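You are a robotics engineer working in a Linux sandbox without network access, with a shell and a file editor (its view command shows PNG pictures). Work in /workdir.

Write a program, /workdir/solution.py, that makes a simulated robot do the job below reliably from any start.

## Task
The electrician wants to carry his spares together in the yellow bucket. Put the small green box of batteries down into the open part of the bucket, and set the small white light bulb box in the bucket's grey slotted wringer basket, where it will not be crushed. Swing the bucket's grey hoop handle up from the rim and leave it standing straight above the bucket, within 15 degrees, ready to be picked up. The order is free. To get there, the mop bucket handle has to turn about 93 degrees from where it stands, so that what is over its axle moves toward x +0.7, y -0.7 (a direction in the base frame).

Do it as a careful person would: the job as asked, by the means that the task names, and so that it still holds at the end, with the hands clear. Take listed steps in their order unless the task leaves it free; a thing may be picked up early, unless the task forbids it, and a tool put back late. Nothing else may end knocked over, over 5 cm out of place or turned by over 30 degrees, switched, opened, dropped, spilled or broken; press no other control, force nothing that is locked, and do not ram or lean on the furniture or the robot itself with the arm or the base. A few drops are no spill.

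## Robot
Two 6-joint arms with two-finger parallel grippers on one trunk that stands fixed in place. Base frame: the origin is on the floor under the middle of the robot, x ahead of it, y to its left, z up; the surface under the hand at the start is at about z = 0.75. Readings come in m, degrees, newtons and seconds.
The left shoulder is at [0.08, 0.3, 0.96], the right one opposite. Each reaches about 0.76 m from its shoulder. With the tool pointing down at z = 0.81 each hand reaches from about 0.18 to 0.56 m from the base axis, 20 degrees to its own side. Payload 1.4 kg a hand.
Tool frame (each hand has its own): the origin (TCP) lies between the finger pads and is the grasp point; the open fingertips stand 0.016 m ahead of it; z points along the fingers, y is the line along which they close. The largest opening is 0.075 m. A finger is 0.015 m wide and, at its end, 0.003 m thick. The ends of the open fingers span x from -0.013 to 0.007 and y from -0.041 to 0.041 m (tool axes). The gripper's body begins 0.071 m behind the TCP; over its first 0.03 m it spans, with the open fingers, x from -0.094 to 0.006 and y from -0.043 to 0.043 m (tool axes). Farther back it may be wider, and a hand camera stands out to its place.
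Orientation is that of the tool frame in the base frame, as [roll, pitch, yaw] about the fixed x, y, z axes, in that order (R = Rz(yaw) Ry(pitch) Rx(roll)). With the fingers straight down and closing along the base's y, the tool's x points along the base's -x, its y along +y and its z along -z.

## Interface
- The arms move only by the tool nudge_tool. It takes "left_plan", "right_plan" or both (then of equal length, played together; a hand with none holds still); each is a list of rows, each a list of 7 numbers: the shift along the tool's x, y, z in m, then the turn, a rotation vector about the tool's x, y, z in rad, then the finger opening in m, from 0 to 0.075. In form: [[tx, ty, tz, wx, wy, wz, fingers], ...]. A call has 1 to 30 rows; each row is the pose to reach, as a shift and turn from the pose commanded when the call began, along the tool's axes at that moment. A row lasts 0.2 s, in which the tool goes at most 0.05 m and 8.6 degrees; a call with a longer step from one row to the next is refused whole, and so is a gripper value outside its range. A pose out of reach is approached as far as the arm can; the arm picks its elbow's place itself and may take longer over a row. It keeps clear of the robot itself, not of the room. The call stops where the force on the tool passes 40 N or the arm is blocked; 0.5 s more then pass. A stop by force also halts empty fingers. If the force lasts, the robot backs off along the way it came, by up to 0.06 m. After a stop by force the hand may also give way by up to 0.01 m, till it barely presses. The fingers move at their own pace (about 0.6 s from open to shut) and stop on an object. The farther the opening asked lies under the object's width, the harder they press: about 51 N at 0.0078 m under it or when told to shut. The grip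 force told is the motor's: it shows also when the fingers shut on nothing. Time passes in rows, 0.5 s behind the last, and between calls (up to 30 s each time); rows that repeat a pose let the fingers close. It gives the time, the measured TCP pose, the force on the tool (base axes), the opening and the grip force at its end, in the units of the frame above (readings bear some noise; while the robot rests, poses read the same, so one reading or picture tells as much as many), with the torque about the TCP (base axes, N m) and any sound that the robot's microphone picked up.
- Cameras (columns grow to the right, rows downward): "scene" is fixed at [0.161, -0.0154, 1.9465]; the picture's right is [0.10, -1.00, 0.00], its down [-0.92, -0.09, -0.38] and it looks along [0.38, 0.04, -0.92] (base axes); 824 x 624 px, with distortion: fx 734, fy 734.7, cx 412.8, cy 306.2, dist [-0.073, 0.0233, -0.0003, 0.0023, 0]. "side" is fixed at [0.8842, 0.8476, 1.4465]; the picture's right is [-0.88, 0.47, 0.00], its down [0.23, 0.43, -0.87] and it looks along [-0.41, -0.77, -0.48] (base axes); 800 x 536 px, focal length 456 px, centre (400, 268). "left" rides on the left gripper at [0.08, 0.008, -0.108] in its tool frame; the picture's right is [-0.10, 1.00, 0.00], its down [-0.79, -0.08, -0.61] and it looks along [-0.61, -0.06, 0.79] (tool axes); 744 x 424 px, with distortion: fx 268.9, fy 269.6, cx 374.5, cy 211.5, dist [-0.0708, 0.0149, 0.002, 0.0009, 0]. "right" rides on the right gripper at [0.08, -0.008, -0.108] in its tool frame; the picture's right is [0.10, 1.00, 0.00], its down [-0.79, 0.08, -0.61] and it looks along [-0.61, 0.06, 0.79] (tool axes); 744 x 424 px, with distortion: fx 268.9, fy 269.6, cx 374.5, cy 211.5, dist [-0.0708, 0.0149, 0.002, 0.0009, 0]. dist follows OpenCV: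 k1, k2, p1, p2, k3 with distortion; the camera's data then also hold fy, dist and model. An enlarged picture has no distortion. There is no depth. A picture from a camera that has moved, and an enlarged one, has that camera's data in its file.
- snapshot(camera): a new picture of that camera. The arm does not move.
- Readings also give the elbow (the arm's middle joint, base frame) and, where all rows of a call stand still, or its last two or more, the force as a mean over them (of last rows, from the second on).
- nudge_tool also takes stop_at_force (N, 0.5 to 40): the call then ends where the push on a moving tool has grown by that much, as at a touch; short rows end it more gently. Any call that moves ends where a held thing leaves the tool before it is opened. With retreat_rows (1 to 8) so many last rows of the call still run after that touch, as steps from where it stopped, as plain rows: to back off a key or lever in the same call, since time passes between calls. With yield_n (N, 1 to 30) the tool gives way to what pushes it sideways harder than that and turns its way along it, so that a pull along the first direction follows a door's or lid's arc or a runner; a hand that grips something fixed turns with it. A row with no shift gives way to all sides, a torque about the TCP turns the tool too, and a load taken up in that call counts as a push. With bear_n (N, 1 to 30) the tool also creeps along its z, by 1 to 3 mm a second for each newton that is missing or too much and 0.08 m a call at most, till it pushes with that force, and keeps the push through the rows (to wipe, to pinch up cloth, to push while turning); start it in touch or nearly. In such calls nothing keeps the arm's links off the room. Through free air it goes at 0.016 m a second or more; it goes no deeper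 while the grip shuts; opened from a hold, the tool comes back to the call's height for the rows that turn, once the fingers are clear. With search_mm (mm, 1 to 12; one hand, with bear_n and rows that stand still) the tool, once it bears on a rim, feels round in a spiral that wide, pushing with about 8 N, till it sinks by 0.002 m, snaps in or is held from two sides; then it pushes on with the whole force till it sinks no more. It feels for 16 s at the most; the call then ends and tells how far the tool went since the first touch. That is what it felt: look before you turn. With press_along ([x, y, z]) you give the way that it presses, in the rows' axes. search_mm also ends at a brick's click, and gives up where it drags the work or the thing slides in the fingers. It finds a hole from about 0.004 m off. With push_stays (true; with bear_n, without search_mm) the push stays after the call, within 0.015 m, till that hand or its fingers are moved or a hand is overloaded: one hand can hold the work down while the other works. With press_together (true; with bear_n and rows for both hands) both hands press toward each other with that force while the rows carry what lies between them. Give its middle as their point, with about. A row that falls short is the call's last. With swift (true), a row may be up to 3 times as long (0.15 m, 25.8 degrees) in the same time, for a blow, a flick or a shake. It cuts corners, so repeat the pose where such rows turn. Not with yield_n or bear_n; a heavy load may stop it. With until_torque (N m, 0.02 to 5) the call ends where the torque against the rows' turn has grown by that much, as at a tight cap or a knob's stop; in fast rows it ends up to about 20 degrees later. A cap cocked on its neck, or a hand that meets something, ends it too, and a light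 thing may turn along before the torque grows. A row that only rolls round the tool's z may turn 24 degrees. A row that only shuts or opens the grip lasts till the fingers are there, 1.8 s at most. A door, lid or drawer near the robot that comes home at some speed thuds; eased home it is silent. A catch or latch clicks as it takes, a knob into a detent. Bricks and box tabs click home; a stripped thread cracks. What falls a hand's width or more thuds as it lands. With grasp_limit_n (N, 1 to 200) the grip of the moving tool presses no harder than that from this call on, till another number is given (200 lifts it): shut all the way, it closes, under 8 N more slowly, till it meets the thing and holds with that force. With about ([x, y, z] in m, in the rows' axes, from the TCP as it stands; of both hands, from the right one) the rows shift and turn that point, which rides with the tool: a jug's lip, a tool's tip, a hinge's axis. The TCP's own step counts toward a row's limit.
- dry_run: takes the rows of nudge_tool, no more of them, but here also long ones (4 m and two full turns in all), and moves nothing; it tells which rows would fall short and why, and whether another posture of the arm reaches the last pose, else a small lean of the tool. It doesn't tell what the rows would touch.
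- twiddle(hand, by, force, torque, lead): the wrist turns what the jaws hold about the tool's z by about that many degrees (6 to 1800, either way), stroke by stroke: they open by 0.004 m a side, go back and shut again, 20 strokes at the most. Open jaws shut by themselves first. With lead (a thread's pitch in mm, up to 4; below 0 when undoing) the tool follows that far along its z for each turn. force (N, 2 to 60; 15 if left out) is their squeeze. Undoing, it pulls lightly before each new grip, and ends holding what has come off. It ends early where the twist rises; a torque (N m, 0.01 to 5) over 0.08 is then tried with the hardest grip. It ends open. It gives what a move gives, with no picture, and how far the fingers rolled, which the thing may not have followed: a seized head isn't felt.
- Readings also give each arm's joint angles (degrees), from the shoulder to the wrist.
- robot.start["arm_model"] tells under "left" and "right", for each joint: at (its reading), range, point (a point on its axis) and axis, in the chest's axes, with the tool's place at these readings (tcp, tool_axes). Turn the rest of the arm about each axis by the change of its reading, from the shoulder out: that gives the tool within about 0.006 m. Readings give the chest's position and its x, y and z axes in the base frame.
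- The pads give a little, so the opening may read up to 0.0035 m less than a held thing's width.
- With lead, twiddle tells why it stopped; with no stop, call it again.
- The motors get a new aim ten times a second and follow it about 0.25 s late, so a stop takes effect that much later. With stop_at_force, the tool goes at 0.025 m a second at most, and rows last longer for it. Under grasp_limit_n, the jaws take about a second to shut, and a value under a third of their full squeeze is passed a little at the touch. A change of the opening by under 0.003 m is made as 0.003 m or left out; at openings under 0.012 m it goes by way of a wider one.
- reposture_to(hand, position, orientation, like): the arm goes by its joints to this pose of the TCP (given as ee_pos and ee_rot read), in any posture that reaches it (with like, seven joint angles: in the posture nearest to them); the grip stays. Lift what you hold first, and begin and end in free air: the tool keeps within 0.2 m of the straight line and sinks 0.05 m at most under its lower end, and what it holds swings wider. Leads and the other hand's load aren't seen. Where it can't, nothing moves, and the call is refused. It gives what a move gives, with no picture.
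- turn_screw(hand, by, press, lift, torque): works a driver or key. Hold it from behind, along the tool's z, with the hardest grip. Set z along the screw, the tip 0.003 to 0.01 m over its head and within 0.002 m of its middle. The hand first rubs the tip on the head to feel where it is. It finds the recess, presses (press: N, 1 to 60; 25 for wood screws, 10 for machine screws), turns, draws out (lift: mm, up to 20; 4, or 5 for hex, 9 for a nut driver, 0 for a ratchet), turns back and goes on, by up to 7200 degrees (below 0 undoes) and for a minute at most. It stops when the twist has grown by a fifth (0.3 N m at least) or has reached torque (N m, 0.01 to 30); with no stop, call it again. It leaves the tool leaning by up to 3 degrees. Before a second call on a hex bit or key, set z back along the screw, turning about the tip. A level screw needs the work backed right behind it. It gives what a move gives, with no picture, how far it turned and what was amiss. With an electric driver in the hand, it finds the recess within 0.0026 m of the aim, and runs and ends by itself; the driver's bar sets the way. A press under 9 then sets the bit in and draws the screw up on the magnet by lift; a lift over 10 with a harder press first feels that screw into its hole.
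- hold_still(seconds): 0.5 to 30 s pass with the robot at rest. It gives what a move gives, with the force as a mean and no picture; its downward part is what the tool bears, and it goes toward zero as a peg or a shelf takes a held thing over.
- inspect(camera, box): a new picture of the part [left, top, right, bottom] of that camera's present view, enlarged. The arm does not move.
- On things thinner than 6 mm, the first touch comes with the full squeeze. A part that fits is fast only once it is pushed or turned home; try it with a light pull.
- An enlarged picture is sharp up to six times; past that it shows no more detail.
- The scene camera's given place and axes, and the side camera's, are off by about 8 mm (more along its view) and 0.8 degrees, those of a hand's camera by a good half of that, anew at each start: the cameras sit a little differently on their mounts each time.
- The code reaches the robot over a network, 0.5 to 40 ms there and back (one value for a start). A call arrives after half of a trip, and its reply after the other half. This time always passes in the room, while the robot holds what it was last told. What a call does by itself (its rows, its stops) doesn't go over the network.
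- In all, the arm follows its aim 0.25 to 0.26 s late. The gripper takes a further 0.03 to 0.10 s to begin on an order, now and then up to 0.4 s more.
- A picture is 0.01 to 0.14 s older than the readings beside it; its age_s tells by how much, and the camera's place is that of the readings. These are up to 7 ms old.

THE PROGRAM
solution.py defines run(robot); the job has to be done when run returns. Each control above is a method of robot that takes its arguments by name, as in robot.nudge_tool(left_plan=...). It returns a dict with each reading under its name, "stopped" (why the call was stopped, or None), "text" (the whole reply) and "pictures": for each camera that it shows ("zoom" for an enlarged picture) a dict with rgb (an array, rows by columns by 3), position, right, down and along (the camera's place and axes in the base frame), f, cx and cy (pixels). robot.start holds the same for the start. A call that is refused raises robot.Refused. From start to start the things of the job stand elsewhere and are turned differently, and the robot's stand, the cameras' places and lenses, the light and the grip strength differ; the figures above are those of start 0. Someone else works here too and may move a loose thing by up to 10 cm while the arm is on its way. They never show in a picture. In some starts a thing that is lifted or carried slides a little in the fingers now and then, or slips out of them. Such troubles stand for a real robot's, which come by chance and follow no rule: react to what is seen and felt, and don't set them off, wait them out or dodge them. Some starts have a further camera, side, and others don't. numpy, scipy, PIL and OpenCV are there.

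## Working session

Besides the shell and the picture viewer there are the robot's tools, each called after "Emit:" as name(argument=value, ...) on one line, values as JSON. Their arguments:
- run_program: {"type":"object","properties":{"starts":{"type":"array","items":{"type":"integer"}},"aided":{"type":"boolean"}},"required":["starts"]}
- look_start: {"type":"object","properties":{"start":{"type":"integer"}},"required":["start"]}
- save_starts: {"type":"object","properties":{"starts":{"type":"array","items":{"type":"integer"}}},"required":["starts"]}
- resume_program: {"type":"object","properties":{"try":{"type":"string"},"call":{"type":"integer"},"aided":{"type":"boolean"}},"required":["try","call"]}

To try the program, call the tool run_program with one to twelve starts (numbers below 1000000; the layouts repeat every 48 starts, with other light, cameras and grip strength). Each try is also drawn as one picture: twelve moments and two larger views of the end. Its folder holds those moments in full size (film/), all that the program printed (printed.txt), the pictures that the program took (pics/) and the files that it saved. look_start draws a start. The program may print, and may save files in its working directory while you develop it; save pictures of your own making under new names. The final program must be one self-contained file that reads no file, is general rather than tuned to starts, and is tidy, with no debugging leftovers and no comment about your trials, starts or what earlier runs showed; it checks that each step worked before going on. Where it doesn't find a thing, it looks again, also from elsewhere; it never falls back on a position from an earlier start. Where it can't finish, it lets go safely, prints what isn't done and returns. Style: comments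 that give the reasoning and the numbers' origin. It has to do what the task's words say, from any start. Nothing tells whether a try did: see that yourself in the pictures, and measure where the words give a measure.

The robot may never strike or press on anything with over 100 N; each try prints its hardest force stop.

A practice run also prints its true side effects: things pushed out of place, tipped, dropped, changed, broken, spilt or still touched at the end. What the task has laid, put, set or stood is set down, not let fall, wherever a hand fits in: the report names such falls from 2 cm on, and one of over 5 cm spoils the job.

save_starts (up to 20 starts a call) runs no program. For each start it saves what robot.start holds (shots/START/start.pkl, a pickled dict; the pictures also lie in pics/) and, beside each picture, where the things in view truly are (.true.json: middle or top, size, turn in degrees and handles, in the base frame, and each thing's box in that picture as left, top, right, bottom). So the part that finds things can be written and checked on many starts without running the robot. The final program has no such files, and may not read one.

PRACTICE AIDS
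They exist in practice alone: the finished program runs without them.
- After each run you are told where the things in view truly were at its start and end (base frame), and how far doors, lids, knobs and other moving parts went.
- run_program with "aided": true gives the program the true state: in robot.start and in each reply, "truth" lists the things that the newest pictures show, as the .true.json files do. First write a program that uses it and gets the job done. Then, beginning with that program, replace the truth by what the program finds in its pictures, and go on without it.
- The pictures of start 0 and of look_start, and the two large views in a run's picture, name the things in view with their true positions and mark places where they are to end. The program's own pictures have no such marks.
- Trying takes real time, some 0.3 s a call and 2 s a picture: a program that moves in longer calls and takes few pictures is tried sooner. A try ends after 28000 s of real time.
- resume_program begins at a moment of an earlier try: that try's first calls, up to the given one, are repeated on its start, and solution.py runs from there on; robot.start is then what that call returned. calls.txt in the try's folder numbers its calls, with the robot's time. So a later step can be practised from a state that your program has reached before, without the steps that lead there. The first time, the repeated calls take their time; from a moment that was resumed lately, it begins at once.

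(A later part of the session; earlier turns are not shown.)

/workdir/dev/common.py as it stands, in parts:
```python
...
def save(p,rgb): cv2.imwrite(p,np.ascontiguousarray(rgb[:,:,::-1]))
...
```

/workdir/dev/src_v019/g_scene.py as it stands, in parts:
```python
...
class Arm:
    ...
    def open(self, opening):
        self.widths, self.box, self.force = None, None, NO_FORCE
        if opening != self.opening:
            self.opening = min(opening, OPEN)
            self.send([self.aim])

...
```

```bash
cd /workdir/dev; cat src/g_scene.py; cat tail.py
```

```text
# ---------------------------------------------------------------- what the robot knows

class Trouble(Exception):
    """A step has not come out as it should."""


class Scene:
    """One Gaussian belief about each arm's joint offsets, the scene camera's error and the bucket's place.

    The hands lie degrees from where they are read because each joint's zero is off. Every picture of
    the bucket tells of these offsets too, so after a few views a hand finds it within 2 mm or so.
    """
    PARTS = {"left": slice(0, 6), "right": slice(6, 12), "scene": slice(12, 18), "bucket": slice(18, 21)}
    # What the offsets do not explain of a camera's pose: 1.5 mm and 0.3 degrees, anew in each picture.
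    VIEW_NOISE = np.diag([0.0015] * 3 + [0.005] * 3) ** 2

    def __init__(self):
        joints = [0.6, 0.6, 0.6, 2, 2, 2]  # degrees: some mm at the shoulder, and the task's 2 to 6 at the hand
        camera = [0.004, 0.004, 0.009, 0.007, 0.007, 0.007]  # the task's 8 mm and 0.8 degrees, shared among the axes
        self.mean, self.cov = np.zeros(21), np.diag(joints + joints + camera + [1, 1, 180]) ** 2
        self.hoop = HOOP_AT_REST

    def __getitem__(self, part):
        return self.mean[self.PARTS[part]].copy()

    @property
    def bucket(self):
        return standing(self["bucket"])

    def loosen(self, part, spread):
        self.cov[self.PARTS[part], self.PARTS[part]] += np.diag(spread) ** 2

    def expect_bucket(self, place, spread):
        k = self.PARTS["bucket"]
        self.mean[k], self.cov[k], self.cov[:, k] = place, 0, 0
        self.loosen("bucket", spread)

    def with_bucket_at(self, place):
        other = Scene()
        other.mean[self.PARTS["bucket"]] = place
        return other

    def fixed_picture(self, data):
        told = told_pose(data)
        return Picture(data, lambda x: told @ nudged(x[self.PARTS["scene"]]), fixed=True)

    def camera(self, picture):
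        return picture.camera(self.mean)

    def measure_bucket(self, picture):
        """Learns from a picture of the bucket, and tells whether it shows the bucket about as believed."""
        def view_of(x):
            return inverse(picture.camera(x) @ nudged(x[-6:])) @ standing(x[self.PARTS["bucket"]])

        # A true fit has 0.6 to 0.9 of its outline on edges, and a little less in a hand's poorest views.
        share, mean, cov = fit(bucket_shape(self.hoop), picture, view_of, np.r_[self.mean, np.zeros(6)],
                               block_diag(self.cov, self.VIEW_NOISE), wanted=0.6)
        if share < (0.55 if picture.fixed else 0.45):
            return False
        self.mean, self.cov = mean[:-6], cov[:-6, :-6]
        return True

    def hide_bucket(self, picture):
        faces, _ = bucket_shape(self.hoop).draw(picture, inverse(self.camera(picture)) @ self.bucket)
        picture.hidden[faces >= 0] = 1
        return picture


# ---------------------------------------------------------------- an arm

NO_FORCE = np.zeros(3)
CREEP = 0.002  # m a row for trimming a pose: a short quick move would set the shoulder swinging
PARKED = np.array([-25.0, -10, 90, 50, 90, 0])  # high, and turned out of the scene camera's view of the table


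def strides(path, side):
    """The length of each step of a path of joints. 170 degrees of the tool, or 300 of a joint, count as a metre."""
    tools = forward(path, side)
    cosine = ((tools[1:, :3, :3] * tools[:-1, :3, :3]).sum((1, 2)) - 1) / 2
    return np.maximum.reduce([np.linalg.norm(np.diff(tools[:, :3, 3], axis=0), axis=1),
                              np.degrees(np.arccos(cosine.clip(-1, 1))) / 170, np.abs(np.diff(path, axis=0)).max(1) / 300])


def paced(path, side, pace):
    """Rows along a path of joints at pace m a row. Three rows to start and to stop keep the soft joints from swinging."""
    fine = blend(len(path), 20) @ path
    along = np.r_[0, strides(fine, side).cumsum()]
    rows = np.arange(int(along[-1] / pace) + 4) + 0.5
    speed = np.minimum(3, np.minimum(rows, rows[::-1]))
    return np.stack([np.interp(speed.cumsum() / speed.sum() * along[-1], along, q) for q in fine.T], 1)


class Arm:
    """Moves one arm by its true joints, making up for its offsets, its friction and its sag."""
    # Both are measured from how far the joints stay behind their aims: moving freely, and bearing a known weight.
    FRICTION = np.array([0.23, 0.0, 0.42, 0.4, 0.38, 0.32])  # degrees
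    LOAD_FRICTION = np.array([0, 1.75, 0, 0, 0, 0])  # degrees more for each m by which the wrist stands out
    SOFTNESS = np.array([0.3, 0.3, 0.85, 3.3, 3.3, 3.3])  # degrees for each N m

    def __init__(self, robot, name, scene):
        self.robot, self.name, self.scene, self.side = robot, name, scene, 1 if name == "left" else -1
        self.mount = calibrated_mount(Picture(robot.start["pictures"][name]), self.side)
        self.opening = OPEN
        self.widths = None  # the range of openings in which the fingers hold what they have gripped
        self.box, self.load = None, None  # the box in the hand, and its pose in the tool frame
        self.force = self.exerted = NO_FORCE  # what the tool is to exert in the next move, and did in the last
        self.way_in = []  # joints by which the hand came into a narrow place, and by which it has to leave
        self.take(robot.start)
        self.aim, self.lead = self.read, np.zeros(6)
        self.adrift = False  # after a stop the robot sets its own aim, which is then only roughly known

    def take(self, reply):
        rotation = Rotation.from_euler("xyz", reply[f"{self.name}_ee_rot"], degrees=True).as_matrix()
        self.read = joints_for(pose(reply[f"{self.name}_ee_pos"], rotation), self.side)
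        self.width = reply[f"{self.name}_grip_width"]

    @property
    def joints(self):
        return self.read + self.scene[self.name]

    @property
    def tool(self):
        return forward(self.joints, self.side)

    @property
    def hand(self):
        """Points on the hand and on the box in it, in the tool frame."""
        return np.vstack([hand_points(self.side, self.width)] + ([self.box.surface(self.load)] if self.box else []))

    def look(self):
        """A picture from the hand. It also shows how a held box lies in the fingers now."""
        data = self.robot.snapshot(camera=self.name)["pictures"][self.name]
        read, part = self.read, Scene.PARTS[self.name]
        picture = Picture(data, lambda x: forward(read + x[part], self.side) @ self.mount)
        hide_hand(picture, self.mount, self.width)
        if self.box:
            self.load = self.box.in_hand(picture, self.mount, self.load)
            picture.hide(self.box.surface(inverse(self.mount) @ self.load, 0.002))
        return picture

    def send(self, aims, **options):
        """Plays rows of joint aims; raises Trouble if the arm is stopped or loses what it holds."""
        path = np.vstack([self.aim, aims])
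        # A row may be 0.05 m and 8.6 degrees, and a call may have 30 rows.
        aims = np.vstack([np.linspace(a, b, int(far / 0.047) + 2)[1:]
                          for a, b, far in zip(path, path[1:], strides(path, self.side))])
        for part in np.split(aims, range(30, len(aims), 30)):
            back = inverse(forward(self.aim, self.side))
            rows = [[*map(float, step_of(back @ tool)), float(self.opening)] for tool in forward(part, self.side)]
            reply = self.robot.nudge_tool(**{f"{self.name}_plan": rows}, **options)
            self.take(reply)
            self.aim, short = part[-1], "out of reach" in reply["text"]
            if reply["stopped"] or short:
                self.aim, self.lead, self.exerted, self.adrift = self.read, np.zeros(6), NO_FORCE, True
            if self.widths and not self.widths[0] < self.width < self.widths[1]:
                self.widths, self.box, self.force = None, None, NO_FORCE
                raise Trouble(f"the {self.name} hand lost its hold")
            if reply["stopped"] or short:
                raise Trouble(f"the {self.name} arm was stopped: {reply['stopped'] or 'out of reach'}")

    def follow(self, path, pace, free=True):
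        """Moves along a path of joints at pace m a row.

        The aims lead each joint by its friction, and by as much as it yields to the force on the tool.
        After a move through free air, the height that is missing corrects the force that bears the hand up.
        """
        rows, aims, before = paced(np.vstack([self.joints, path]), self.side, pace), [], self.joints
        for k, q in enumerate(rows):
            out = np.hypot(*(links(q, self.side)[1][:3, 3] - shoulder(self.side))[:2])
            friction = self.FRICTION + self.LOAD_FRICTION * max(out, 0.2)
            self.lead = np.clip(self.lead + 8 * (q - before), -friction, friction)
            places = forward(np.vstack([q, q + np.degrees(1e-4) * np.eye(6)]), self.side)[:, :3, 3]
            force = self.exerted + (self.force - self.exerted) * min(1, (k + 1) / 4)
            torques = (places[1:] - places[0]) / 1e-4 @ force
            aims.append(within_range(q - self.scene[self.name] + self.lead + self.SOFTNESS * torques))
            before = q
        self.exerted = self.force
        self.send(aims)
        if free:
            # The hand sinks by up to 8 mm for each N, so this makes up for about half of what is missing.
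            self.force = self.force + 70 * np.clip(places[0, 2] - self.tool[2, 3], -0.008, 0.008) * UP

    def line(self, *targets, pace=0.02, free=True):
        """Moves the tool straight to each of the poses in turn."""
        path, start = [], self.tool
        for target in targets:
            count, step = int(apart(start, target)[0] / 0.02) + 1, step_of(inverse(start) @ target)
            path += [joints_for(start @ nudged(step * (k + 1) / count), self.side) for k in range(count)]
            start = target
        self.follow(path, pace, free)

    def reach(self, target, within=0.004, pace=0.02):
        """Moves straight to a pose and trims what is left; tells by how much it is off in the end."""
        for speed in (pace, CREEP, CREEP):
            self.line(target, pace=speed)
            off = apart(self.tool, target)[0]
            if off < within or off > 0.015:  # so far off, the hand has met something
                break
        return off

    def back_off(self, steps):
        self.follow(self.way_in[::-1][:steps], 0.02, free=False)
        del self.way_in[-steps:]

    def withdraw(self):
        """Leaves a narrow place by the way it came."""
        while self.way_in:
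            self.back_off(5)

    def travel(self, tool):
        """Goes to a pose of the tool: directly if that is near and clear, else above all that stands on the table."""
        self.withdraw()
        ends = [self.joints, joints_for(tool, self.side)]
        direct = apart(self.tool, tool)[0] < 0.2 and clear(np.linspace(*ends, 12), self.side, self.hand, self.scene, 0.012)
        over = [above(q, self.side) for q in ends if not direct and forward(q, self.side)[2, 3] < OVER_ALL - 0.04]
        self.follow(over + ends[1:], 0.035 if self.box else 0.044)
        if self.adrift:
            self.restate_aim()

    def restate_aim(self):
        """Tells the robot its aim outright, as rows can only tell changes of it. The hand has to be in free air."""
        aim, self.adrift = forward(self.aim, self.side), False
        angles = Rotation.from_matrix(aim[:3, :3]).as_euler("xyz", degrees=True)
        self.take(self.robot.reposture_to(hand=self.name, position=aim[:3, 3].tolist(), orientation=angles.tolist(),
                                          like=np.insert(self.aim, 2, 0).tolist()))

    def park(self):
        if np.abs(self.joints - PARKED).max() > 8:
            self.travel(forward(PARKED, self.side))

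    def relax(self):
        """Aims at where the arm is, so that it does not spring away when it lets go of what has held it back."""
        self.lead = np.zeros(6)
        for _ in range(3):
            if np.abs(self.aim - self.read).max() > 1:
                self.send(np.linspace(self.aim, within_range(self.read), 4)[1:])

    def grip(self, force, narrowest, widest):
        """Shuts the fingers, and tells whether they hold a thing of the right width."""
        self.opening = 0.0
        self.send([self.aim], grasp_limit_n=force)
        if self.width >= widest:  # the gripper may start late, and still be on its way
            self.send([self.aim] * 3)
        self.widths = (narrowest, widest) if narrowest < self.width < widest else None
        return self.widths is not None

    def open(self, opening):
        self.widths, self.box, self.force = None, None, NO_FORCE
        if opening != self.opening:
            self.opening = min(opening, OPEN)
            self.send([self.aim])

    def let_go(self, opening, up, back):
        """Opens the fingers and draws them back. If that is cut short, the next travel begins with it."""
        self.way_in = [joints_for(drawn_back(self.tool, up, back), self.side)]
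        self.open(opening)
        self.withdraw()

    def set_down(self, tool, opening):
        """Lets go of the box where it is believed to touch down: after aiming 6 mm lower, with its weight given up."""
        self.force = NO_FORCE
        self.line(shift(z=-0.006) @ tool, pace=0.005, free=False)
        self.open(opening)


# ================================================================ practice only: logging
import faulthandler, sys, time, pickle, functools
faulthandler.dump_traceback_later(LIMIT, exit=True, file=sys.__stderr__)
np.set_printoptions(suppress=True, linewidth=250, precision=4)
_L = dict(t=0.0, n=0, depth=0, truth={}, log=[], job=None, share=0, t0=time.time())
_print, _file = print, []
def _p(*a):
    if not _file: _file.append(open('trace.txt', 'w'))
    _print('%6.1f #%-3d' % (_L['t'], _L['n']) + ' ' * _L['depth'], *a, flush=True, file=_file[0])
def print(*a): _p('PRINT', *a); _print('%.0f s:' % _L['t'], *a, flush=True)
def _truth(r):
    for x in r.get('truth') or []:
        if not ('top' in x and x['name'] == 'mop bucket'): _L['truth'][x['name']] = x
class _Proxy:
    def __init__(s, robot): s.r, s.start, s.Refused = robot, robot.start, robot.Refused; _truth(robot.start)
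    def __getattr__(s, name):
        def call(**k):
            r = getattr(s.r, name)(**k); _L['n'] += 1; _L['t'] = r.get('t', _L['t']); _L['truth'] = _L['truth'] if name == 'nudge_tool' else {}; _truth(r); _L['last'] = r
            j = _L['job']
            _L['log'].append(dict(n=_L['n'], name=name, args=k, reply={a: b for a, b in r.items() if a != 'pictures'}, pics={a: {c: d for c, d in b.items() if c != 'rgb'} for a, b in (r.get('pictures') or {}).items()},
                             mean=j and j.scene.mean.copy(), cov=j and j.scene.cov.copy(), hoop=j and j.scene.hoop, arms=j and {a.name: dict(read=a.read, aim=a.aim, lead=a.lead, width=a.width, mount=a.mount, load=a.load, box=a.box and a.box.name) for a in j.arms}))
            extra = [l for l in r.get('text', '').split('\n') if l and not l.startswith(('t:', 'left_', 'right_', 'chest', 'truth', 'left joints', 'right joints'))] if name == 'nudge_tool' else []
            if extra: _p('   !!', ' | '.join(extra)[:300])
            return r
        return call
def _at(at): return None if at is None else '%s yaw %.1f up %s' % (at[:3, 3], heading(at[:3, 0]), at[2, :3].round(2))
def _tb(box):
    t = _L['truth'].get(box.name); return t and (t['centre'], t['yaw'], t['tilt'])
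def _wrap(cls, name, before=None, after=None):
    f = getattr(cls, name)
    @functools.wraps(f)
    def g(*a, **k):
        if before: _p(name, before(*a, **k)); _L['depth'] += 1
        try: r = f(*a, **k)
        finally:
            if before: _L['depth'] -= 1
        if after: _p(name, after(r, *a, **k))
        return r
    setattr(cls, name, g)
def _err(arm, T):
    r = _L['last']; return '%s err %s %.1fdeg sag %s q %s F %s w %.4f' % (arm.name[0], ((arm.tool - T)[:3, 3] * 1e3).round(1), apart(arm.tool, T)[1], ((forward(arm.aim, arm.side) - forward(arm.read, arm.side))[:3, 3] * 1e3).round(), arm.joints.round(), r.get(arm.name + '_wrist_force'), arm.width) + ' f %s' % arm.force.round(1)
_fit = fit
def fit(*a, **k):
    r = _fit(*a, **k); _L['share'] = r[0]; return r
_descent, _hoop_angle = descent, hoop_angle
def descent(*a):
    r = _descent(*a); A = a[0]; _p('descent clearance %.4f' % r[1], 'end', _at(inverse(A.scene.bucket) @ forward(r[0][-1], A.side) @ A.load)); return r
def hoop_angle(*a):
    r = _hoop_angle(*a); _p('HOOP seen', r, 'true', (_L['truth'].get('mop bucket handle') or {}).get('now')); return r
for _n in 'calibrate find_bucket pick put_back line_up_battery lower stow_bulb stow_battery swing_back raise_hoop lift_hoop'.split(): _wrap(Job, _n, lambda *a, **k: '')
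_wrap(Job, 'swing', lambda s, goal, good: '%s -> %s' % (s.scene['bucket'], goal))
_wrap(Job, 'drag', lambda s, pinch, goal: _at(pinch))
_wrap(Job, 'handle', lambda s, b, a, at, **k: b.name, lambda r, s, b, a, at, **k: 'load %s' % (_at(a.load) if a.box else ''))
for _n in ('lift', 'twist', 'push'): _wrap(Job, _n, lambda s, b, a, at, tools: 'R %.3f askew %.0f tool %s az %.0f tilt %.0f' % (np.linalg.norm((at[:3, 3] - shoulder(a.side))[:2]), wrap(heading(at[:3, 0]) - heading(at[:3, 3] - shoulder(a.side)), 180), tools[0][:3, 3], heading(tools[0][:3, 2]), np.degrees(np.arccos(-tools[0][2, 2]))))
_wrap(Job, 'enlarged', None, lambda r, s, b, p, at: '%d: %s true %s' % (len(at), [(round(float(l), 2), x[:3, 3].round(3).tolist()) for l, x in sorted(r, key=lambda i: -i[0])[:3]], _tb(b)))
_wrap(Box, 'close_up', None, lambda r, s, p, c, b, *a: '%s like %.2f believed %s like %.2f true %s' % (_at(r), -1 if r is None else s.likeness(p, (inverse(c) @ r)[None], 2.0)[0], b[:3, 3], s.likeness(p, (inverse(c) @ b)[None], 2.0)[0], _tb(s)))
_wrap(Job, 'push_hoop', lambda s: '')
_wrap(Job, 'attempt', lambda s, w, *a: w, lambda r, s, w, *a: '%s %s cpu %.0f' % (w, r, time.process_time()))
_wrap(Box, 'in_hand', None, lambda r, s, p, m, b: 'step %s like %.2f true %s' % (step_of(r @ inverse(b)), s.likeness(p, (inverse(m) @ r)[None], 2.0)[0], _tb(s)))
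def _tk():
    t = _L['truth'].get('mop bucket'); return t and (t['centre'][:2], wrap(t['yaw'] + 180), t['tilt'], (_L['truth'].get('mop bucket handle') or {}).get('now'))
_wrap(Scene, 'measure_bucket', None, lambda r, s, p: '%s %.2f %s true %s L %s R %s' % (r, _L['share'], s['bucket'], _tk(), s['left'].round(1), s['right'].round(1)))
_wrap(Arm, 'follow', None, lambda r, s, path, *a, **k: _err(s, forward(path[-1], s.side)))
_wrap(Arm, 'relax', None, lambda r, s, *a: _err(s, forward(s.aim + s.scene[s.name], s.side)))
_wrap(Arm, 'grip', None, lambda r, s, *a: '%s %s w %.4f' % (a, r, s.width))
_wrap(Arm, 'open', None, lambda r, s, w: '%.3f' % w)
_init, _run = Job.__init__, run
def _i(s, robot): _init(s, robot); _L['job'] = s
Job.__init__ = _i
def run(robot):
    try: _run(_Proxy(robot))
    finally:
        pickle.dump(_L['log'], open('log.pkl', 'wb')); print('real time %.0f s, cpu %.0f s' % (time.time() - _L['t0'], time.process_time())); faulthandler.cancel_dump_traceback_later()
```

```bash
cd /workdir; cat dev/src/c_models.py; ls runs | tail -30; ls shots | head -60 | tr '\n' ' '
```

```text
# ---------------------------------------------------------------- the bucket
# Its frame has x toward the open part and y toward the side where the hoop lies; its heights are
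# the base frame's. Its measures come from fitting this model to pictures taken from all round.

LIP = np.array([0.1853, 0.1358, 1.0122])  # half length, half width and height of the lip's middle
HOOP = np.array([0.1959, 0.1437, 0.996])  # half length and radius of the hoop's middle line, height of its axle
HOOP_SECTION = (0.008, 0.0035)  # half its width and half its thickness
HOOP_AT_REST = 93.0  # degrees from upright toward +y, as the task gives it
BASKET = -0.065  # x of the basket's axis
BASKET_FLOOR, BUCKET_FLOOR = 0.907, 0.754


def hoop_frame(angle):
    """The hoop's frame in the bucket's: x along the axle, y to the hoop's top."""
    return shift(z=HOOP[2]) @ turn("x", 90 - angle)


def section(a, b, z, w, h, c=0.0015):
    """A ring's profile round (a, b, z): a rectangle of half sizes w and h whose corners are cut by c."""
    corners = ((w, c - h), (w, h - c), (w - c, h), (c - w, h), (-w, h - c), (-w, c - h), (c - w, -h), (w - c, -h))
    return [(a + i, b + i, z + j) for i, j in corners + corners[:1]]


def hoop_faces():
    return swept(section(*HOOP[:2], 0, *HOOP_SECTION), arc=180, n=40)


def bucket_shape(hoop):
    foot, top = (0.1573, 0.1153, TABLE), (0.1746, 0.1333, 1.01)
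    wall = swept(np.vstack([np.linspace((0, 0, TABLE), foot, 4)[:-1], np.linspace(foot, top, 12), LIP]))
    lip = swept(section(*LIP, 0.0033, 0.0058), n=72)
    cone = np.linspace((0.0632, 0.0632, BASKET_FLOOR), (0.1046, 0.1046, 1.035), 7)
    basket = swept(np.vstack([(0, 0, BASKET_FLOOR), cone]), BASKET, n=40)
    rim = swept(section(0.1079, 0.1079, 1.0393, 0.004, 0.0028), BASKET)
    clips = [cuboid((x0, y0, 1.0173), (x1, y1, 1.0383), 3) for x0, y0, x1, y1 in (
        (-0.0892, 0.108, -0.0408, 0.1317), (-0.0892, -0.1317, -0.0408, -0.108), (-0.1932, -0.0242, -0.174, 0.0242))]
    return Shape([(wall, YELLOW), (lip, YELLOW), (basket, GREY), (rim, GREY),
                  (np.concatenate(sum(clips, [])), GREY), (apply(hoop_frame(hoop), hoop_faces()), BAND)])


def grey(colour):
    r, _, b = np.moveaxis(np.log(colour + 6), -1, 0)
    return ramp(r - b, 0.35, 0.2) * ramp(b, 3.6, 4.0)


def hoop_angle(picture, view):
    """The angle at which the hoop of a bucket at pose view before the camera shows as a grey band between edges."""
    band = Shape([(hoop_faces(), BAND)])
    t = np.radians(np.arange(15, 166, 3))
    middle = np.stack([HOOP[0] * np.cos(t), HOOP[1] * np.sin(t), 0 * t], 1)

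    def merit(angle):
        at = view @ hoop_frame(angle)
        points, normal, _ = band.outline(picture, at)
        far = picture.plain.distance(picture.project(apply(at, points)), normal)
        tint = grey(sample(picture.colour, picture.project(apply(at, middle)))).mean()
        return (1 / (1 + (far / 2) ** 2)).sum() / (len(far) + 20) * (0.5 + tint)

    return max(np.arange(-HOOP_AT_REST, HOOP_AT_REST + 1, 1.5), key=merit)


def bucket_guess(picture, camera):
    """A rough place of the bucket in a picture from above: where its lip and basket explain the colours."""
    t = np.radians(np.arange(0, 360, 10))
    ring = lambda a, b, z, centre=0.0: np.stack([centre + a * np.cos(t), b * np.sin(t), z + 0 * t], 1)
    open_part = np.array([(u, v, 1.01) for u in (0.08, 0.11, 0.14) for v in (-0.06, -0.03, 0, 0.03, 0.06)])
    wanted = [(open_part, 1.0), (ring(0.183, 0.133, 1.015)[np.cos(t) > 0], 1.0),
              (ring(0.1, 0.1, 1.04, BASKET), -1.0), (ring(0.06, 0.06, 1.04, BASKET), -0.5), (ring(0.2, 0.15, 1.0), -0.3)]
    points = np.vstack([p for p, _ in wanted])
    weights = np.concatenate([np.full(len(p), w / len(p)) for p, w in wanted])
    yellow = cv2.GaussianBlur(ramp(yellowness(picture.colour), 0.15, 0.22), (0, 0), 2)
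    basket = cv2.GaussianBlur(grey(picture.colour), (0, 0), 2)
    grid = np.mgrid[0.2:0.9:0.015, -0.5:0.5:0.015].reshape(2, -1).T
    found = []
    for yaw in range(0, 360, 10):
        world = apply(turn("z", yaw), points) + np.insert(grid, 2, 0, 1)[:, None]
        uv = picture.project(apply(inverse(camera), world))
        merit = sample(yellow, uv) @ weights + sample(basket, uv) @ (-weights * (weights < -0.01))
        found.append((merit.max(), np.r_[grid[merit.argmax()], yaw]))
    return max(found, key=lambda item: item[0])[1]


def beyond_oval(x, y, a, b):
    """About how far (x, y) lies outside the oval of half axes a and b."""
    size = np.hypot(x / a, y / b) + 1e-9
    return (size - 1) * size / (np.hypot(x / a ** 2, y / b ** 2) + 1e-9)


def beyond_corner(a, b):
    """The signed distance from a corner, given the distances a and b beyond its two faces."""
    return np.hypot(a.clip(0), b.clip(0)) + np.minimum(np.maximum(a, b), 0)


def bucket_gap(points, hoop, inside=False):
    """How far points in the bucket's frame are from its wall, basket and hoop.

    With inside, all but the open part and the air above counts as solid.
    """
    x, y, z = np.moveaxis(points, -1, 0)
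    rise = z.clip(TABLE, 1.018) - TABLE
    wall = beyond_oval(x, y, 0.1543 + 0.0664 * rise, 0.1123 + 0.0692 * rise)  # from its inner face
    cone = np.hypot(x - BASKET, y) - np.interp(z, (BASKET_FLOOR, 1.025, 1.04), (0.065, 0.103, 0.112))
    if inside:
        return np.minimum(beyond_corner(-wall, z - 1.018), beyond_corner(cone, np.maximum(z - 1.042, 0.903 - z)))
    thick = np.interp(z, (0.99, 1.005), (0.004, 0.014))
    _, out, across = np.moveaxis(apply(inverse(hoop_frame(hoop)), points), -1, 0)
    band = np.maximum(np.abs(beyond_oval(x, out, *HOOP[:2])) - HOOP_SECTION[0], -out)
    return np.minimum.reduce([beyond_corner(np.maximum(-wall, wall - thick), z - 1.018),
                              beyond_corner(np.maximum(cone, -cone - 0.007), np.maximum(z - 1.042, 0.903 - z)),
                              beyond_corner(band, np.abs(across) - HOOP_SECTION[1])])
018_start51
018_start55
018_start58
018_start59
018_start66
018_start70
018_start74
018_start76
018_start81
018_start82
018_start86
018_start89
019_start103
019_start106
019_start107
019_start116
019_start124
019_start132
020_start116
020_start124
020_start132
020_start51
020_start81
020_start86
021_start116
021_start124
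021_start132
021_start51
021_start81
021_start86
0 1 10 11 12 13 14 15 16 17 18 19 2 20 21 22 23 24 25 26 27 28 29 3 30 31 32 33 34 35 36 37 38 39 4 40 41 42 43 44 45 46 47 5 6 7 8 9 
```

```bash
cd /workdir; d=$(ls -d runs/*start103 | tail -1); echo $d; grep -v " follow " $d/trace.txt | cut -c1-260 | sed -n 12,75p; ls $d $d/pics | head -80 | tr '\n' ' '
```

```text
runs/019_start103
  32.1 #15   stow_bulb 
  32.1 #15    pick 
  32.1 #15     open 0.075
  32.1 #17     enlarged 8: [(0.76, [0.344, -0.112, 0.8]), (0.45, [0.346, -0.124, 0.8]), (0.39, [0.358, -0.097, 0.8])] true ([0.349, -0.116, 0.8], 45.0, 0)
  38.0 #19     close_up [ 0.352  -0.1148  0.8003] yaw 45.4 up [ 0. -0.  1.] like 0.71 believed [ 0.344  -0.1116  0.8   ] like 0.31 true ([0.349, -0.116, 0.8], 45.0, 0)
  38.0 #19     handle bulb box
  39.9 #21      close_up [ 0.353  -0.1142  0.8013] yaw 45.4 up [ 0.01 -0.01  1.  ] like 0.84 believed [ 0.352  -0.1148  0.8003] like 0.74 true ([0.349, -0.116, 0.8], 45.0, 0)
  41.7 #22      lift R 0.347 askew 13 tool [ 0.3481 -0.1192  0.8333] az 42 tilt 36
  46.7 #24       grip (10, np.float64(0.042), np.float64(0.055)) True w 0.0497
  49.9 #25          !! stopped in row 9 (right hand): the held thing left the tool; the commanded pose is now the measured one
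  49.9 #25   PRINT Trouble with setting the bulb box in the basket: the right hand lost its hold.
  49.9 #25   find_bucket 
  54.9 #28    measure_bucket True 0.93 [ 0.615   0.0106 45.1358] true ([0.613, 0.012], 45.0, 0, 93.0) L [ 0.2 -0.1 -0.   0.5  0.2  0.3] R [ 0.1 -0.3 -0.3  0.6  0.4 -0.4]
  54.9 #28   HOOP seen 93.0 true 93.0
  54.9 #28   stow_bulb 
  54.9 #28    pick 
  58.4 #29     open 0.075
  62.3 #31     close_up [ 0.4126 -0.0686  0.775 ] yaw -50.6 up [ 0.  1. -0.] like 0.61 believed [ 0.352  -0.1148  0.8003] like 0.26 true ([0.409, -0.069, 0.775], -141.0, 90)
  62.3 #31     handle bulb box
  65.5 #33      close_up [ 0.4125 -0.0676  0.7771] yaw 128.5 up [-0.01  1.    0.01] like 0.46 believed [ 0.4126 -0.0686  0.775 ] like 0.28 true ([0.409, -0.069, 0.775], -141.0, 90)
  68.2 #34      lift R 0.422 askew -85 tool [ 0.3875 -0.0875  0.7841] az 36 tilt 36
  73.3 #36       grip (10, np.float64(0.042), np.float64(0.055)) True w 0.0504
  75.6 #37     handle load [-0.0175  0.      0.0234] yaw 90.0 up [-0.   -0.81  0.59]
  75.6 #37    lower 
  80.0 #39     in_hand step [-0. -0.  0.  0.  0.  0.] like 0.19 true ([0.572, -0.033, 1.111], -154.0, 122)
  80.0 #39     measure_bucket True 0.76 [ 0.6227  0.0081 45.954 ] true ([0.626, 0.007], 49.0, 0, 93.0) L [ 0.1 -0.  -0.1  0.5  0.1  0.2] R [ 0.5 -0.2 -0.2  0.6  0.7  0.5]
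  80.0 #39     descent clearance 0.0075 end [-0.0638 -0.0003  0.9489] yaw 75.0 up [ 0.    0.99 -0.12]
  86.3 #42     in_hand step [-0. -0.  0.  0.  0.  0.] like 0.15 true ([0.571, -0.045, 1.03], -152.0, 134)
  86.3 #42     measure_bucket True 0.57 [ 0.6256  0.0082 46.6648] true ([0.626, 0.007], 49.0, 0, 93.0) L [-0.1  0.  -0.1  0.5  0.1  0.2] R [ 0.6  0.  -0.2  0.2  0.7  0.8]
  92.3 #44   PRINT Trouble with setting the bulb box in the basket: the hand is held up 0.072 m over the floor.
  92.3 #44   find_bucket 
  98.7 #47    measure_bucket True 0.91 [ 0.6339  0.0057 49.6096] true ([0.626, 0.007], 49.0, 0, 93.0) L [-0.1  0.  -0.1  0.5  0.1  0.2] R [ 0.6  0.  -0.2  0.2  0.7  0.8]
  98.7 #47   HOOP seen 93.0 true 93.0
  98.7 #47   stow_bulb 
  98.7 #47    lower 
 104.6 #49     in_hand step [-0. -0.  0.  0.  0.  0.] like 0.19 true ([0.586, -0.049, 1.096], -153.0, 132)
 104.6 #49     measure_bucket True 0.68 [ 0.631   0.0096 49.2383] true ([0.626, 0.007], 49.0, 0, 93.0) L [-0.   0.  -0.1  0.5  0.2  0.2] R [ 0.4  0.1 -0.2  0.   0.6  0.3]
 104.6 #49     descent clearance 0.0059 end [-0.0639 -0.0005  0.95  ] yaw 69.1 up [ 0.    1.   -0.08]
 110.7 #52     in_hand step [-0. -0.  0.  0.  0.  0.] like 0.19 true ([0.575, -0.049, 1.018], -155.0, 144)
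 110.7 #52     measure_bucket True 0.65 [ 0.6294  0.0092 49.3669] true ([0.626, 0.007], 49.0, 0, 93.0) L [-0.   0.  -0.1  0.5  0.2  0.2] R [ 0.3  0.1 -0.2  0.   0.7  0.3]
 113.4 #54     in_hand step [-0. -0.  0.  0.  0.  0.] like 0.10 true ([0.568, -0.05, 0.966], -153.0, 151)
 113.4 #54     measure_bucket False 0.44 [ 0.6294  0.0092 49.3669] true ([0.626, 0.007], 49.0, 0, 93.0) L [-0.   0.  -0.1  0.5  0.2  0.2] R [ 0.3  0.1 -0.2  0.   0.7  0.3]
 122.6 #56   PRINT Trouble with setting the bulb box in the basket: the hand is held up 0.053 m over the floor.
 122.6 #56   find_bucket 
 129.5 #59    measure_bucket True 0.92 [ 0.6329  0.0062 49.4968] true ([0.626, 0.007], 49.0, 0, 93.0) L [-0.   0.  -0.1  0.5  0.2  0.2] R [ 0.3  0.1 -0.2  0.   0.7  0.3]
 129.5 #59   HOOP seen 93.0 true 93.0
 129.5 #59   stow_bulb 
 129.5 #59    lower 
 135.6 #61     in_hand step [-0. -0.  0.  0.  0.  0.] like 0.17 true ([0.576, -0.052, 1.085], -155.0, 149)
 135.6 #61     measure_bucket True 0.71 [ 0.6319  0.0102 49.1269] true ([0.626, 0.007], 49.0, 0, 93.0) L [ 0.   0.  -0.1  0.5  0.2  0.3] R [ 0.2  0.  -0.2  0.   0.5  0.1]
 135.6 #61     descent clearance 0.0058 end [-0.0639 -0.0005  0.9501] yaw 69.2 up [-0.    1.   -0.08]
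 142.3 #64     in_hand step [-0. -0.  0.  0.  0.  0.] like 0.15 true ([0.566, -0.051, 1.003], -155.0, 158)
 142.3 #64     measure_bucket True 0.65 [ 0.6295  0.0083 48.8848] true ([0.626, 0.007], 49.0, 0, 93.0) L [ 0.  -0.  -0.1  0.5  0.2  0.3] R [ 0.2  0.1 -0.2  0.1  0.3  0.1]
 147.5 #67     in_hand step [-0. -0.  0.  0.  0.  0.] like 0.06 true ([0.561, -0.052, 0.961], -153.0, 170)
 147.5 #67     measure_bucket True 0.53 [ 0.6293  0.0081 48.9868] true ([0.626, 0.007], 49.0, 0, 93.0) L [ 0.  -0.  -0.1  0.5  0.2  0.3] R [ 0.2  0.1 -0.2  0.2  0.4  0.1]
 157.8 #69   PRINT Trouble with setting the bulb box in the basket: the hand is held up 0.056 m over the floor.
 157.8 #69   put_back 
 157.8 #70    in_hand step [-0. -0.  0.  0.  0.  0.] like 0.07 true ([0.567, -0.049, 0.957], -152.0, 180)
 165.2 #72       !! stops so far: 1, the hardest at 40 N | stopped in row 19 (right hand): the force on the tool passed its limit at 40 N (the readings are from after the stop); the commanded pose is now the measured one
 166.1 #73      !! stops so far: 1, the hardest at 40 N
 166.1 #73   open 0.075
 166.1 #73   PRINT Not done: setting the bulb box in the basket.
 166.1 #73  attempt setting the bulb box in the basket False cpu 34
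 166.1 #73  attempt putting the battery box in the bucket
runs/019_start103: calls.txt film film.png log.pkl pics printed.txt solution.py trace.txt  runs/019_start103/pics: 000_left.json 000_left.png 000_right.json 000_right.png 000_scene.json 000_scene.png 000_side.json 000_side.png 004_scene.json 004_scene.png 007_left.json 007_left.png 009_left.json 009_left.png 012_left.json 012_left.png 016_right.json 016_right.png 018_right.json 018_right.png 021_scene.json 021_scene.png 022_zoom.json 022_zoom.png 025_right.json 025_right.png 027_right.json 027_right.png 037_scene.json 037_scene.png 041_right.json 041_right.png 043_right.json 043_right.png 052_right.json 052_right.png 056_right.json 056_right.png 063_scene.json 063_scene.png 066_right.json 066_right.png 070_right.json 070_right.png 072_right.json 072_right.png 079_scene.json 079_scene.png 081_right.json 081_right.png 085_right.json 085_right.png 089_right.json 089_right.png 093_right.json 093_right.png 100_scene.json 100_scene.png 101_zoom.json 101_zoom.png 103_left.json 103_left.png 105_left.json 105_left.png 108_left.json 108_left.png 110_left.json 110_left.png 121_left.json 
```

```bash
cd /workdir; python -c "
from PIL import Image
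d='runs/019_start103/pics/'
ims=[Image.open(d+n) for n in ('043_right.png','052_right.png','056_right.png','072_right.png')]
W,H=ims[0].size
o=Image.new('RGB',(2*W,2*H))
for i,m in enumerate(ims): o.paste(m,((i%2)*W,(i//2)*H))
o.save('/tmp/a.png')"; grep -h "in_hand" runs/01[89]_start*/trace.txt | awk '{for(i=1;i<=NF;i++) if($i=="like") printf "%s ", $(i+1)}' | fold -w 200; cat dev/lib.py; cat dev/dry.py
```

```text
0.54 0.64 0.58 0.43 0.40 0.44 0.63 0.67 0.66 0.41 0.34 0.59 0.68 0.65 0.73 0.42 0.36 0.37 0.63 0.64 0.71 0.56 0.58 0.61 0.43 0.37 0.38 0.43 0.39 0.38 0.59 0.68 0.68 0.42 0.36 0.37 0.61 0.64 0.68 0.35 
0.31 0.33 0.64 0.63 0.67 0.45 0.38 0.44 0.54 0.56 0.27 0.33 0.29 0.31 0.51 0.60 0.63 0.48 0.47 0.47 0.51 0.49 0.45 0.59 0.67 0.69 0.35 0.36 0.39 0.61 0.65 0.72 0.37 0.33 0.35 0.19 0.15 0.19 0.19 0.10 
0.17 0.15 0.06 0.07 0.39 0.37 0.41 0.61 0.65 0.67 0.38 0.36 0.33 0.56 0.63 0.66 0.60 0.71 0.69 0.30 0.27 0.28 0.69 0.68 0.73 0.64 0.67 0.69 0.51 0.51 0.51 import glob,pickle,time
import numpy as np
exec(''.join(open(f).read() for f in sorted(glob.glob('/workdir/dev/src/*.py'))))
from common import load,tile,save,gam
np.set_printoptions(suppress=True,linewidth=220,precision=4)
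def tool(r,h): return pose(r[h+'_ee_pos'],Rotation.from_euler('xyz',r[h+'_ee_rot'],degrees=True).as_matrix())
def shot(run,tag):
    a,r=pickle.load(open(f'/workdir/runs/{run}/shot_{tag}.pkl','rb')); k,c=list(r['pictures'].items())[0]; return a,k,c,r
def overlay(pic,shape,view,box=None,scale=2,im=None):
    P,n,y=shape.outline(pic,view); uv=pic.project(apply(view,P)); off=offsets(pic,uv,n,y,4)
    if box is None: box=[0,0,pic.size[1],pic.size[0]]
    box=[max(0,int(b)) for b in box]
    if im is None: im=cv2.resize(gam(pic.colour.clip(0,255),.65)[box[1]:box[3],box[0]:box[2]],None,fx=scale,fy=scale,interpolation=cv2.INTER_CUBIC)
    for q,o in zip((uv-box[:2]+.5)*scale-.5,off):
        cv2.circle(im,(int(round(q[0])),int(round(q[1]))),2 if scale>=2 else 1,(0,255,0) if abs(o)<1.5 else (255,0,255) if o>50 else (255,0,0) if o>0 else (0,0,255),-1)
    return im
# offline check of the job's logic against an ideal robot with ideal perception
import sys,faulthandler,lib
from lib import *
class Refused(Exception): pass
class R:
    Refused=Refused
    def __init__(s,k,move=None):
        s.start,tr=load(k); s.st={a:b for a,b in s.start.items() if a not in('pictures','arm_model')}; s.st.update(stopped=None,text=''); s.rows=s.calls=s.pics=0
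        s.B=np.r_[tr['mop bucket']['centre'][:2],45.]; s.B0=s.B.copy(); s.hoop=93; s.cmd={h:tool(s.st,h) for h in('left','right')}
        s.box={b:pose(tr[b.name]['centre'])@turn('z',tr[b.name]['yaw']) for b in (BATTERY,BULB)}; s.held={'left':None,'right':None}; s.notes={}; s.tag=''
        F=standing(s.B); s.obst={n:(apply(F,(u,v,0))[:2],r,z) for n,u,v,r,z in (('flask',-.204,-.107,.042,.978),('cup',.55,.13,.036,.845),('bottle',.55,-.1,.035,.96),('mug',-.303,-.364,.06,.842))}
        rng=np.random.default_rng(k); s.f=(Arm.FRICTION+Arm.LOAD_FRICTION*.42)*rng.uniform(.9,1.3,6); s.q={h:joints_for(s.cmd[h],sg) for h,sg in(('left',1),('right',-1))}
    def note(s,k,v):
        k=s.tag+':'+k; s.notes[k]=min(s.notes.get(k,9),v)
    def nudge_tool(s,grasp_limit_n=None,**kw):
        s.calls+=1
        for h,sg in(('left',1),('right',-1)):
            if h+'_plan' not in kw: continue
            rows=kw[h+'_plan']; assert 1<=len(rows)<=30; T0=last=s.cmd[h]
            for r in rows:
                T=T0@nudged(np.array(r[:6])); d,a=apart(T,last); last=T; s.rows+=1; assert d<.0501 and a<8.61,(d,a); assert 0<=r[6]<=.075
                q=joints_for(T,sg); assert apart(forward(q,sg),T)[0]<1e-4
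                C=T; H=s.held[h]; pl=forward(np.vstack([q,q+np.degrees(1e-4)*np.eye(6)]),sg)[:,2,3]; q=q-Arm.SOFTNESS*(pl[1:]-pl[0])/1e-4*(.2+(H[0].weight if H and H[0] in s.box and s.box[H[0]][2,3]>.778 and H[0].surface(s.box[H[0]])[:,2].min()>.7545 else 0)); q=s.q[h]=np.clip(s.q[h],q-s.f,q+s.f); T=forward(q,sg)
                if leeway(q)<2: s.note('leeway',leeway(q)/1e3)
                w=r[6]; H=s.held[h]
                if w>0: s.held[h]=H=None
                elif H is None and grasp_limit_n:
                    for b,at in s.box.items():
                        if apart(at,T)[0]<.05: H=(b,squared_up(at,T),b.size[1])
                    loc=apply(inverse(standing(s.B)),T[:3,3])
                    if H is None: H=('lip',inverse(T)@standing(s.B),.014) if grasp_limit_n>100 else ('hoop',None,.008)
                    s.held[h]=H
                if H:
                    w=H[2]
                    if H[0]=='lip': F=T@H[1]@shift(z=1.01); s.B=np.r_[F[:2,3],heading(F[:3,0])]
                    elif H[0]=='hoop':
                        loc=apply(inverse(standing(s.B))@T,(0,0,.008)); s.hoop=np.degrees(np.arctan2(loc[1],loc[2]-.996))
                    else: s.box[H[0]]=T@H[1]
                if s.tag=='raise_hoop' and not H and abs(w-FORK)<1e-6:
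                    loc=apply(inverse(standing(s.B))@T,(0,w/2,.016)); s.hoop=min(s.hoop+5*(s.hoop>50),np.degrees(np.arctan2(loc[1],loc[2]-.996))-1.4)
                if own_gap(body(q,sg,hand_points(sg,w)),sg).min()<.008: s.note('self',own_gap(body(q,sg,hand_points(sg,w)),sg).min())
                pts=[hand_points(sg,None if s.tag in('swing','raise_hoop') else w)]+([H[0].surface(H[1])] if H and H[0] in s.box else [])
                P=body(q,sg,np.vstack(pts)); g=bucket_gap(apply(inverse(standing(s.B)),P),s.hoop).min()
                if g<.01: s.note('bucket',g)
                for n,(c,rad,z) in s.obst.items():
                    g=beyond_corner(np.linalg.norm(P[:,:2]-c,axis=1)-rad,P[:,2]-z).min()
                    if g<.02: s.note(n,g)
                g=body(q,sg,hand_points(sg,w))[:,2].min()-.75
                if g<.004: s.note('table',g)
                for b,at in s.box.items():
                    if not(H and H[0] is b) and s.tag not in('handle','lower','put_back'):
                        g=(np.abs(apply(inverse(at),P))-b.size/2).max(1).min()
                        if g<.012: s.note(b.name,g)
            s.cmd[h]=C; s.st=dict(s.st); s.st[h+'_ee_pos']=list(T[:3,3]); s.st[h+'_ee_rot']=list(Rotation.from_matrix(T[:3,:3]).as_euler('xyz',degrees=True)); s.st[h+'_grip_width']=w
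        return s.st
class P:
    fixed=True
    def camera(s,x): return np.eye(4)
    def hide(s,p): pass
def cnt(*a): r.pics+=1; return P()
lib.calibrated_mount=lambda p,s:told_mount(s); lib.Picture=lambda *a,**k:P(); Arm.look=cnt; Job.overview=cnt
lib.bucket_guess=lambda p,c:r.B.copy(); lib.hoop_angle=lambda p,v:r.hoop
def mb(s,p): s.mean[18:]=r.B; return True
Scene.measure_bucket=mb; Scene.hide_bucket=lambda s,p:p
Box.candidates=lambda s,*a:[(.8,r.box[s])]; Box.close_up=lambda s,*a:r.box[s]; Job.enlarged=lambda s,b,p,at:[(.8,r.box[b])]
_push=Job.push
def pu(s,box,arm,at,tools):
    _push(s,box,arm,at,tools)
    at=r.box[BATTERY]; radial=heading(at[:3,3]-shoulder(1)); ask=wrap(heading(at[:3,0])-radial,180); se=-np.sign(ask); F=standing((*at[:2,3],radial+ask)); Pv=shift(.03,.08*se)
    r.box[BATTERY]=F@Pv@turn('z',se*(np.clip(abs(ask)-35,25,45)-10))@inverse(Pv)@shift(z=.78); r.log.append('push %.0f aside %.0f'%(ask,wrap(heading(tools[1][:3,2])-radial)))
Job.push=pu
_twist=Job.twist
def tw(s,*a): r.log.append('twist'); _twist(s,*a)
Job.twist=tw
_d=lib.descent
def de(*a):
    p,c=_d(*a); A=a[0]; at=A.box.settled(inverse(A.scene.bucket)@forward(p[-1],A.side)@A.load); r.log.append('clr %.0f uv %.0f %.0f lean %.0f'%(c*1e3,*at[:2,3]*1e3,np.degrees(np.arccos(np.abs((forward(p[-1],A.side)@A.load)[2,:3]).max())))+(' ld %.0f %.0f'%(tuple(.04-np.abs(inverse(A.load)[[0,2],3])-[0,.01]) and tuple(1e3*(np.array([.04,.03])-np.abs(inverse(A.load)[[0,2],3])))) if A.side==1 else '')); return p,c
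lib.descent=de
def tagged(n):
    f=getattr(Job,n)
    def g(*a,**k):
        old,r.tag=r.tag,n
        if n in('put_back','swing'): r.log.append(n)
        try: return f(*a,**k)
        finally: r.tag=old
    setattr(Job,n,g)
for n in 'calibrate find_bucket find_box handle put_back lower swing raise_hoop park'.split(): tagged(n)
def one(k,prep=None):
    global r
    faulthandler.dump_traceback_later(100,exit=True); r=R(k); r.log=[]
    if prep: prep(r)
    lib.print=lambda *a:r.log.append(' '.join(a)[:90] if not a[0].startswith('Done') else 'OK'); run(r)
    print(k,r.log,'t %.0f'%(r.rows*.2+r.calls*.5),'calls',r.calls,'pics',r.pics,{k:round(v*1e3) for k,v in r.notes.items()},flush=True); faulthandler.cancel_dump_traceback_later()
if __name__=='__main__':
    for k in eval(sys.argv[1]): one(k)
```

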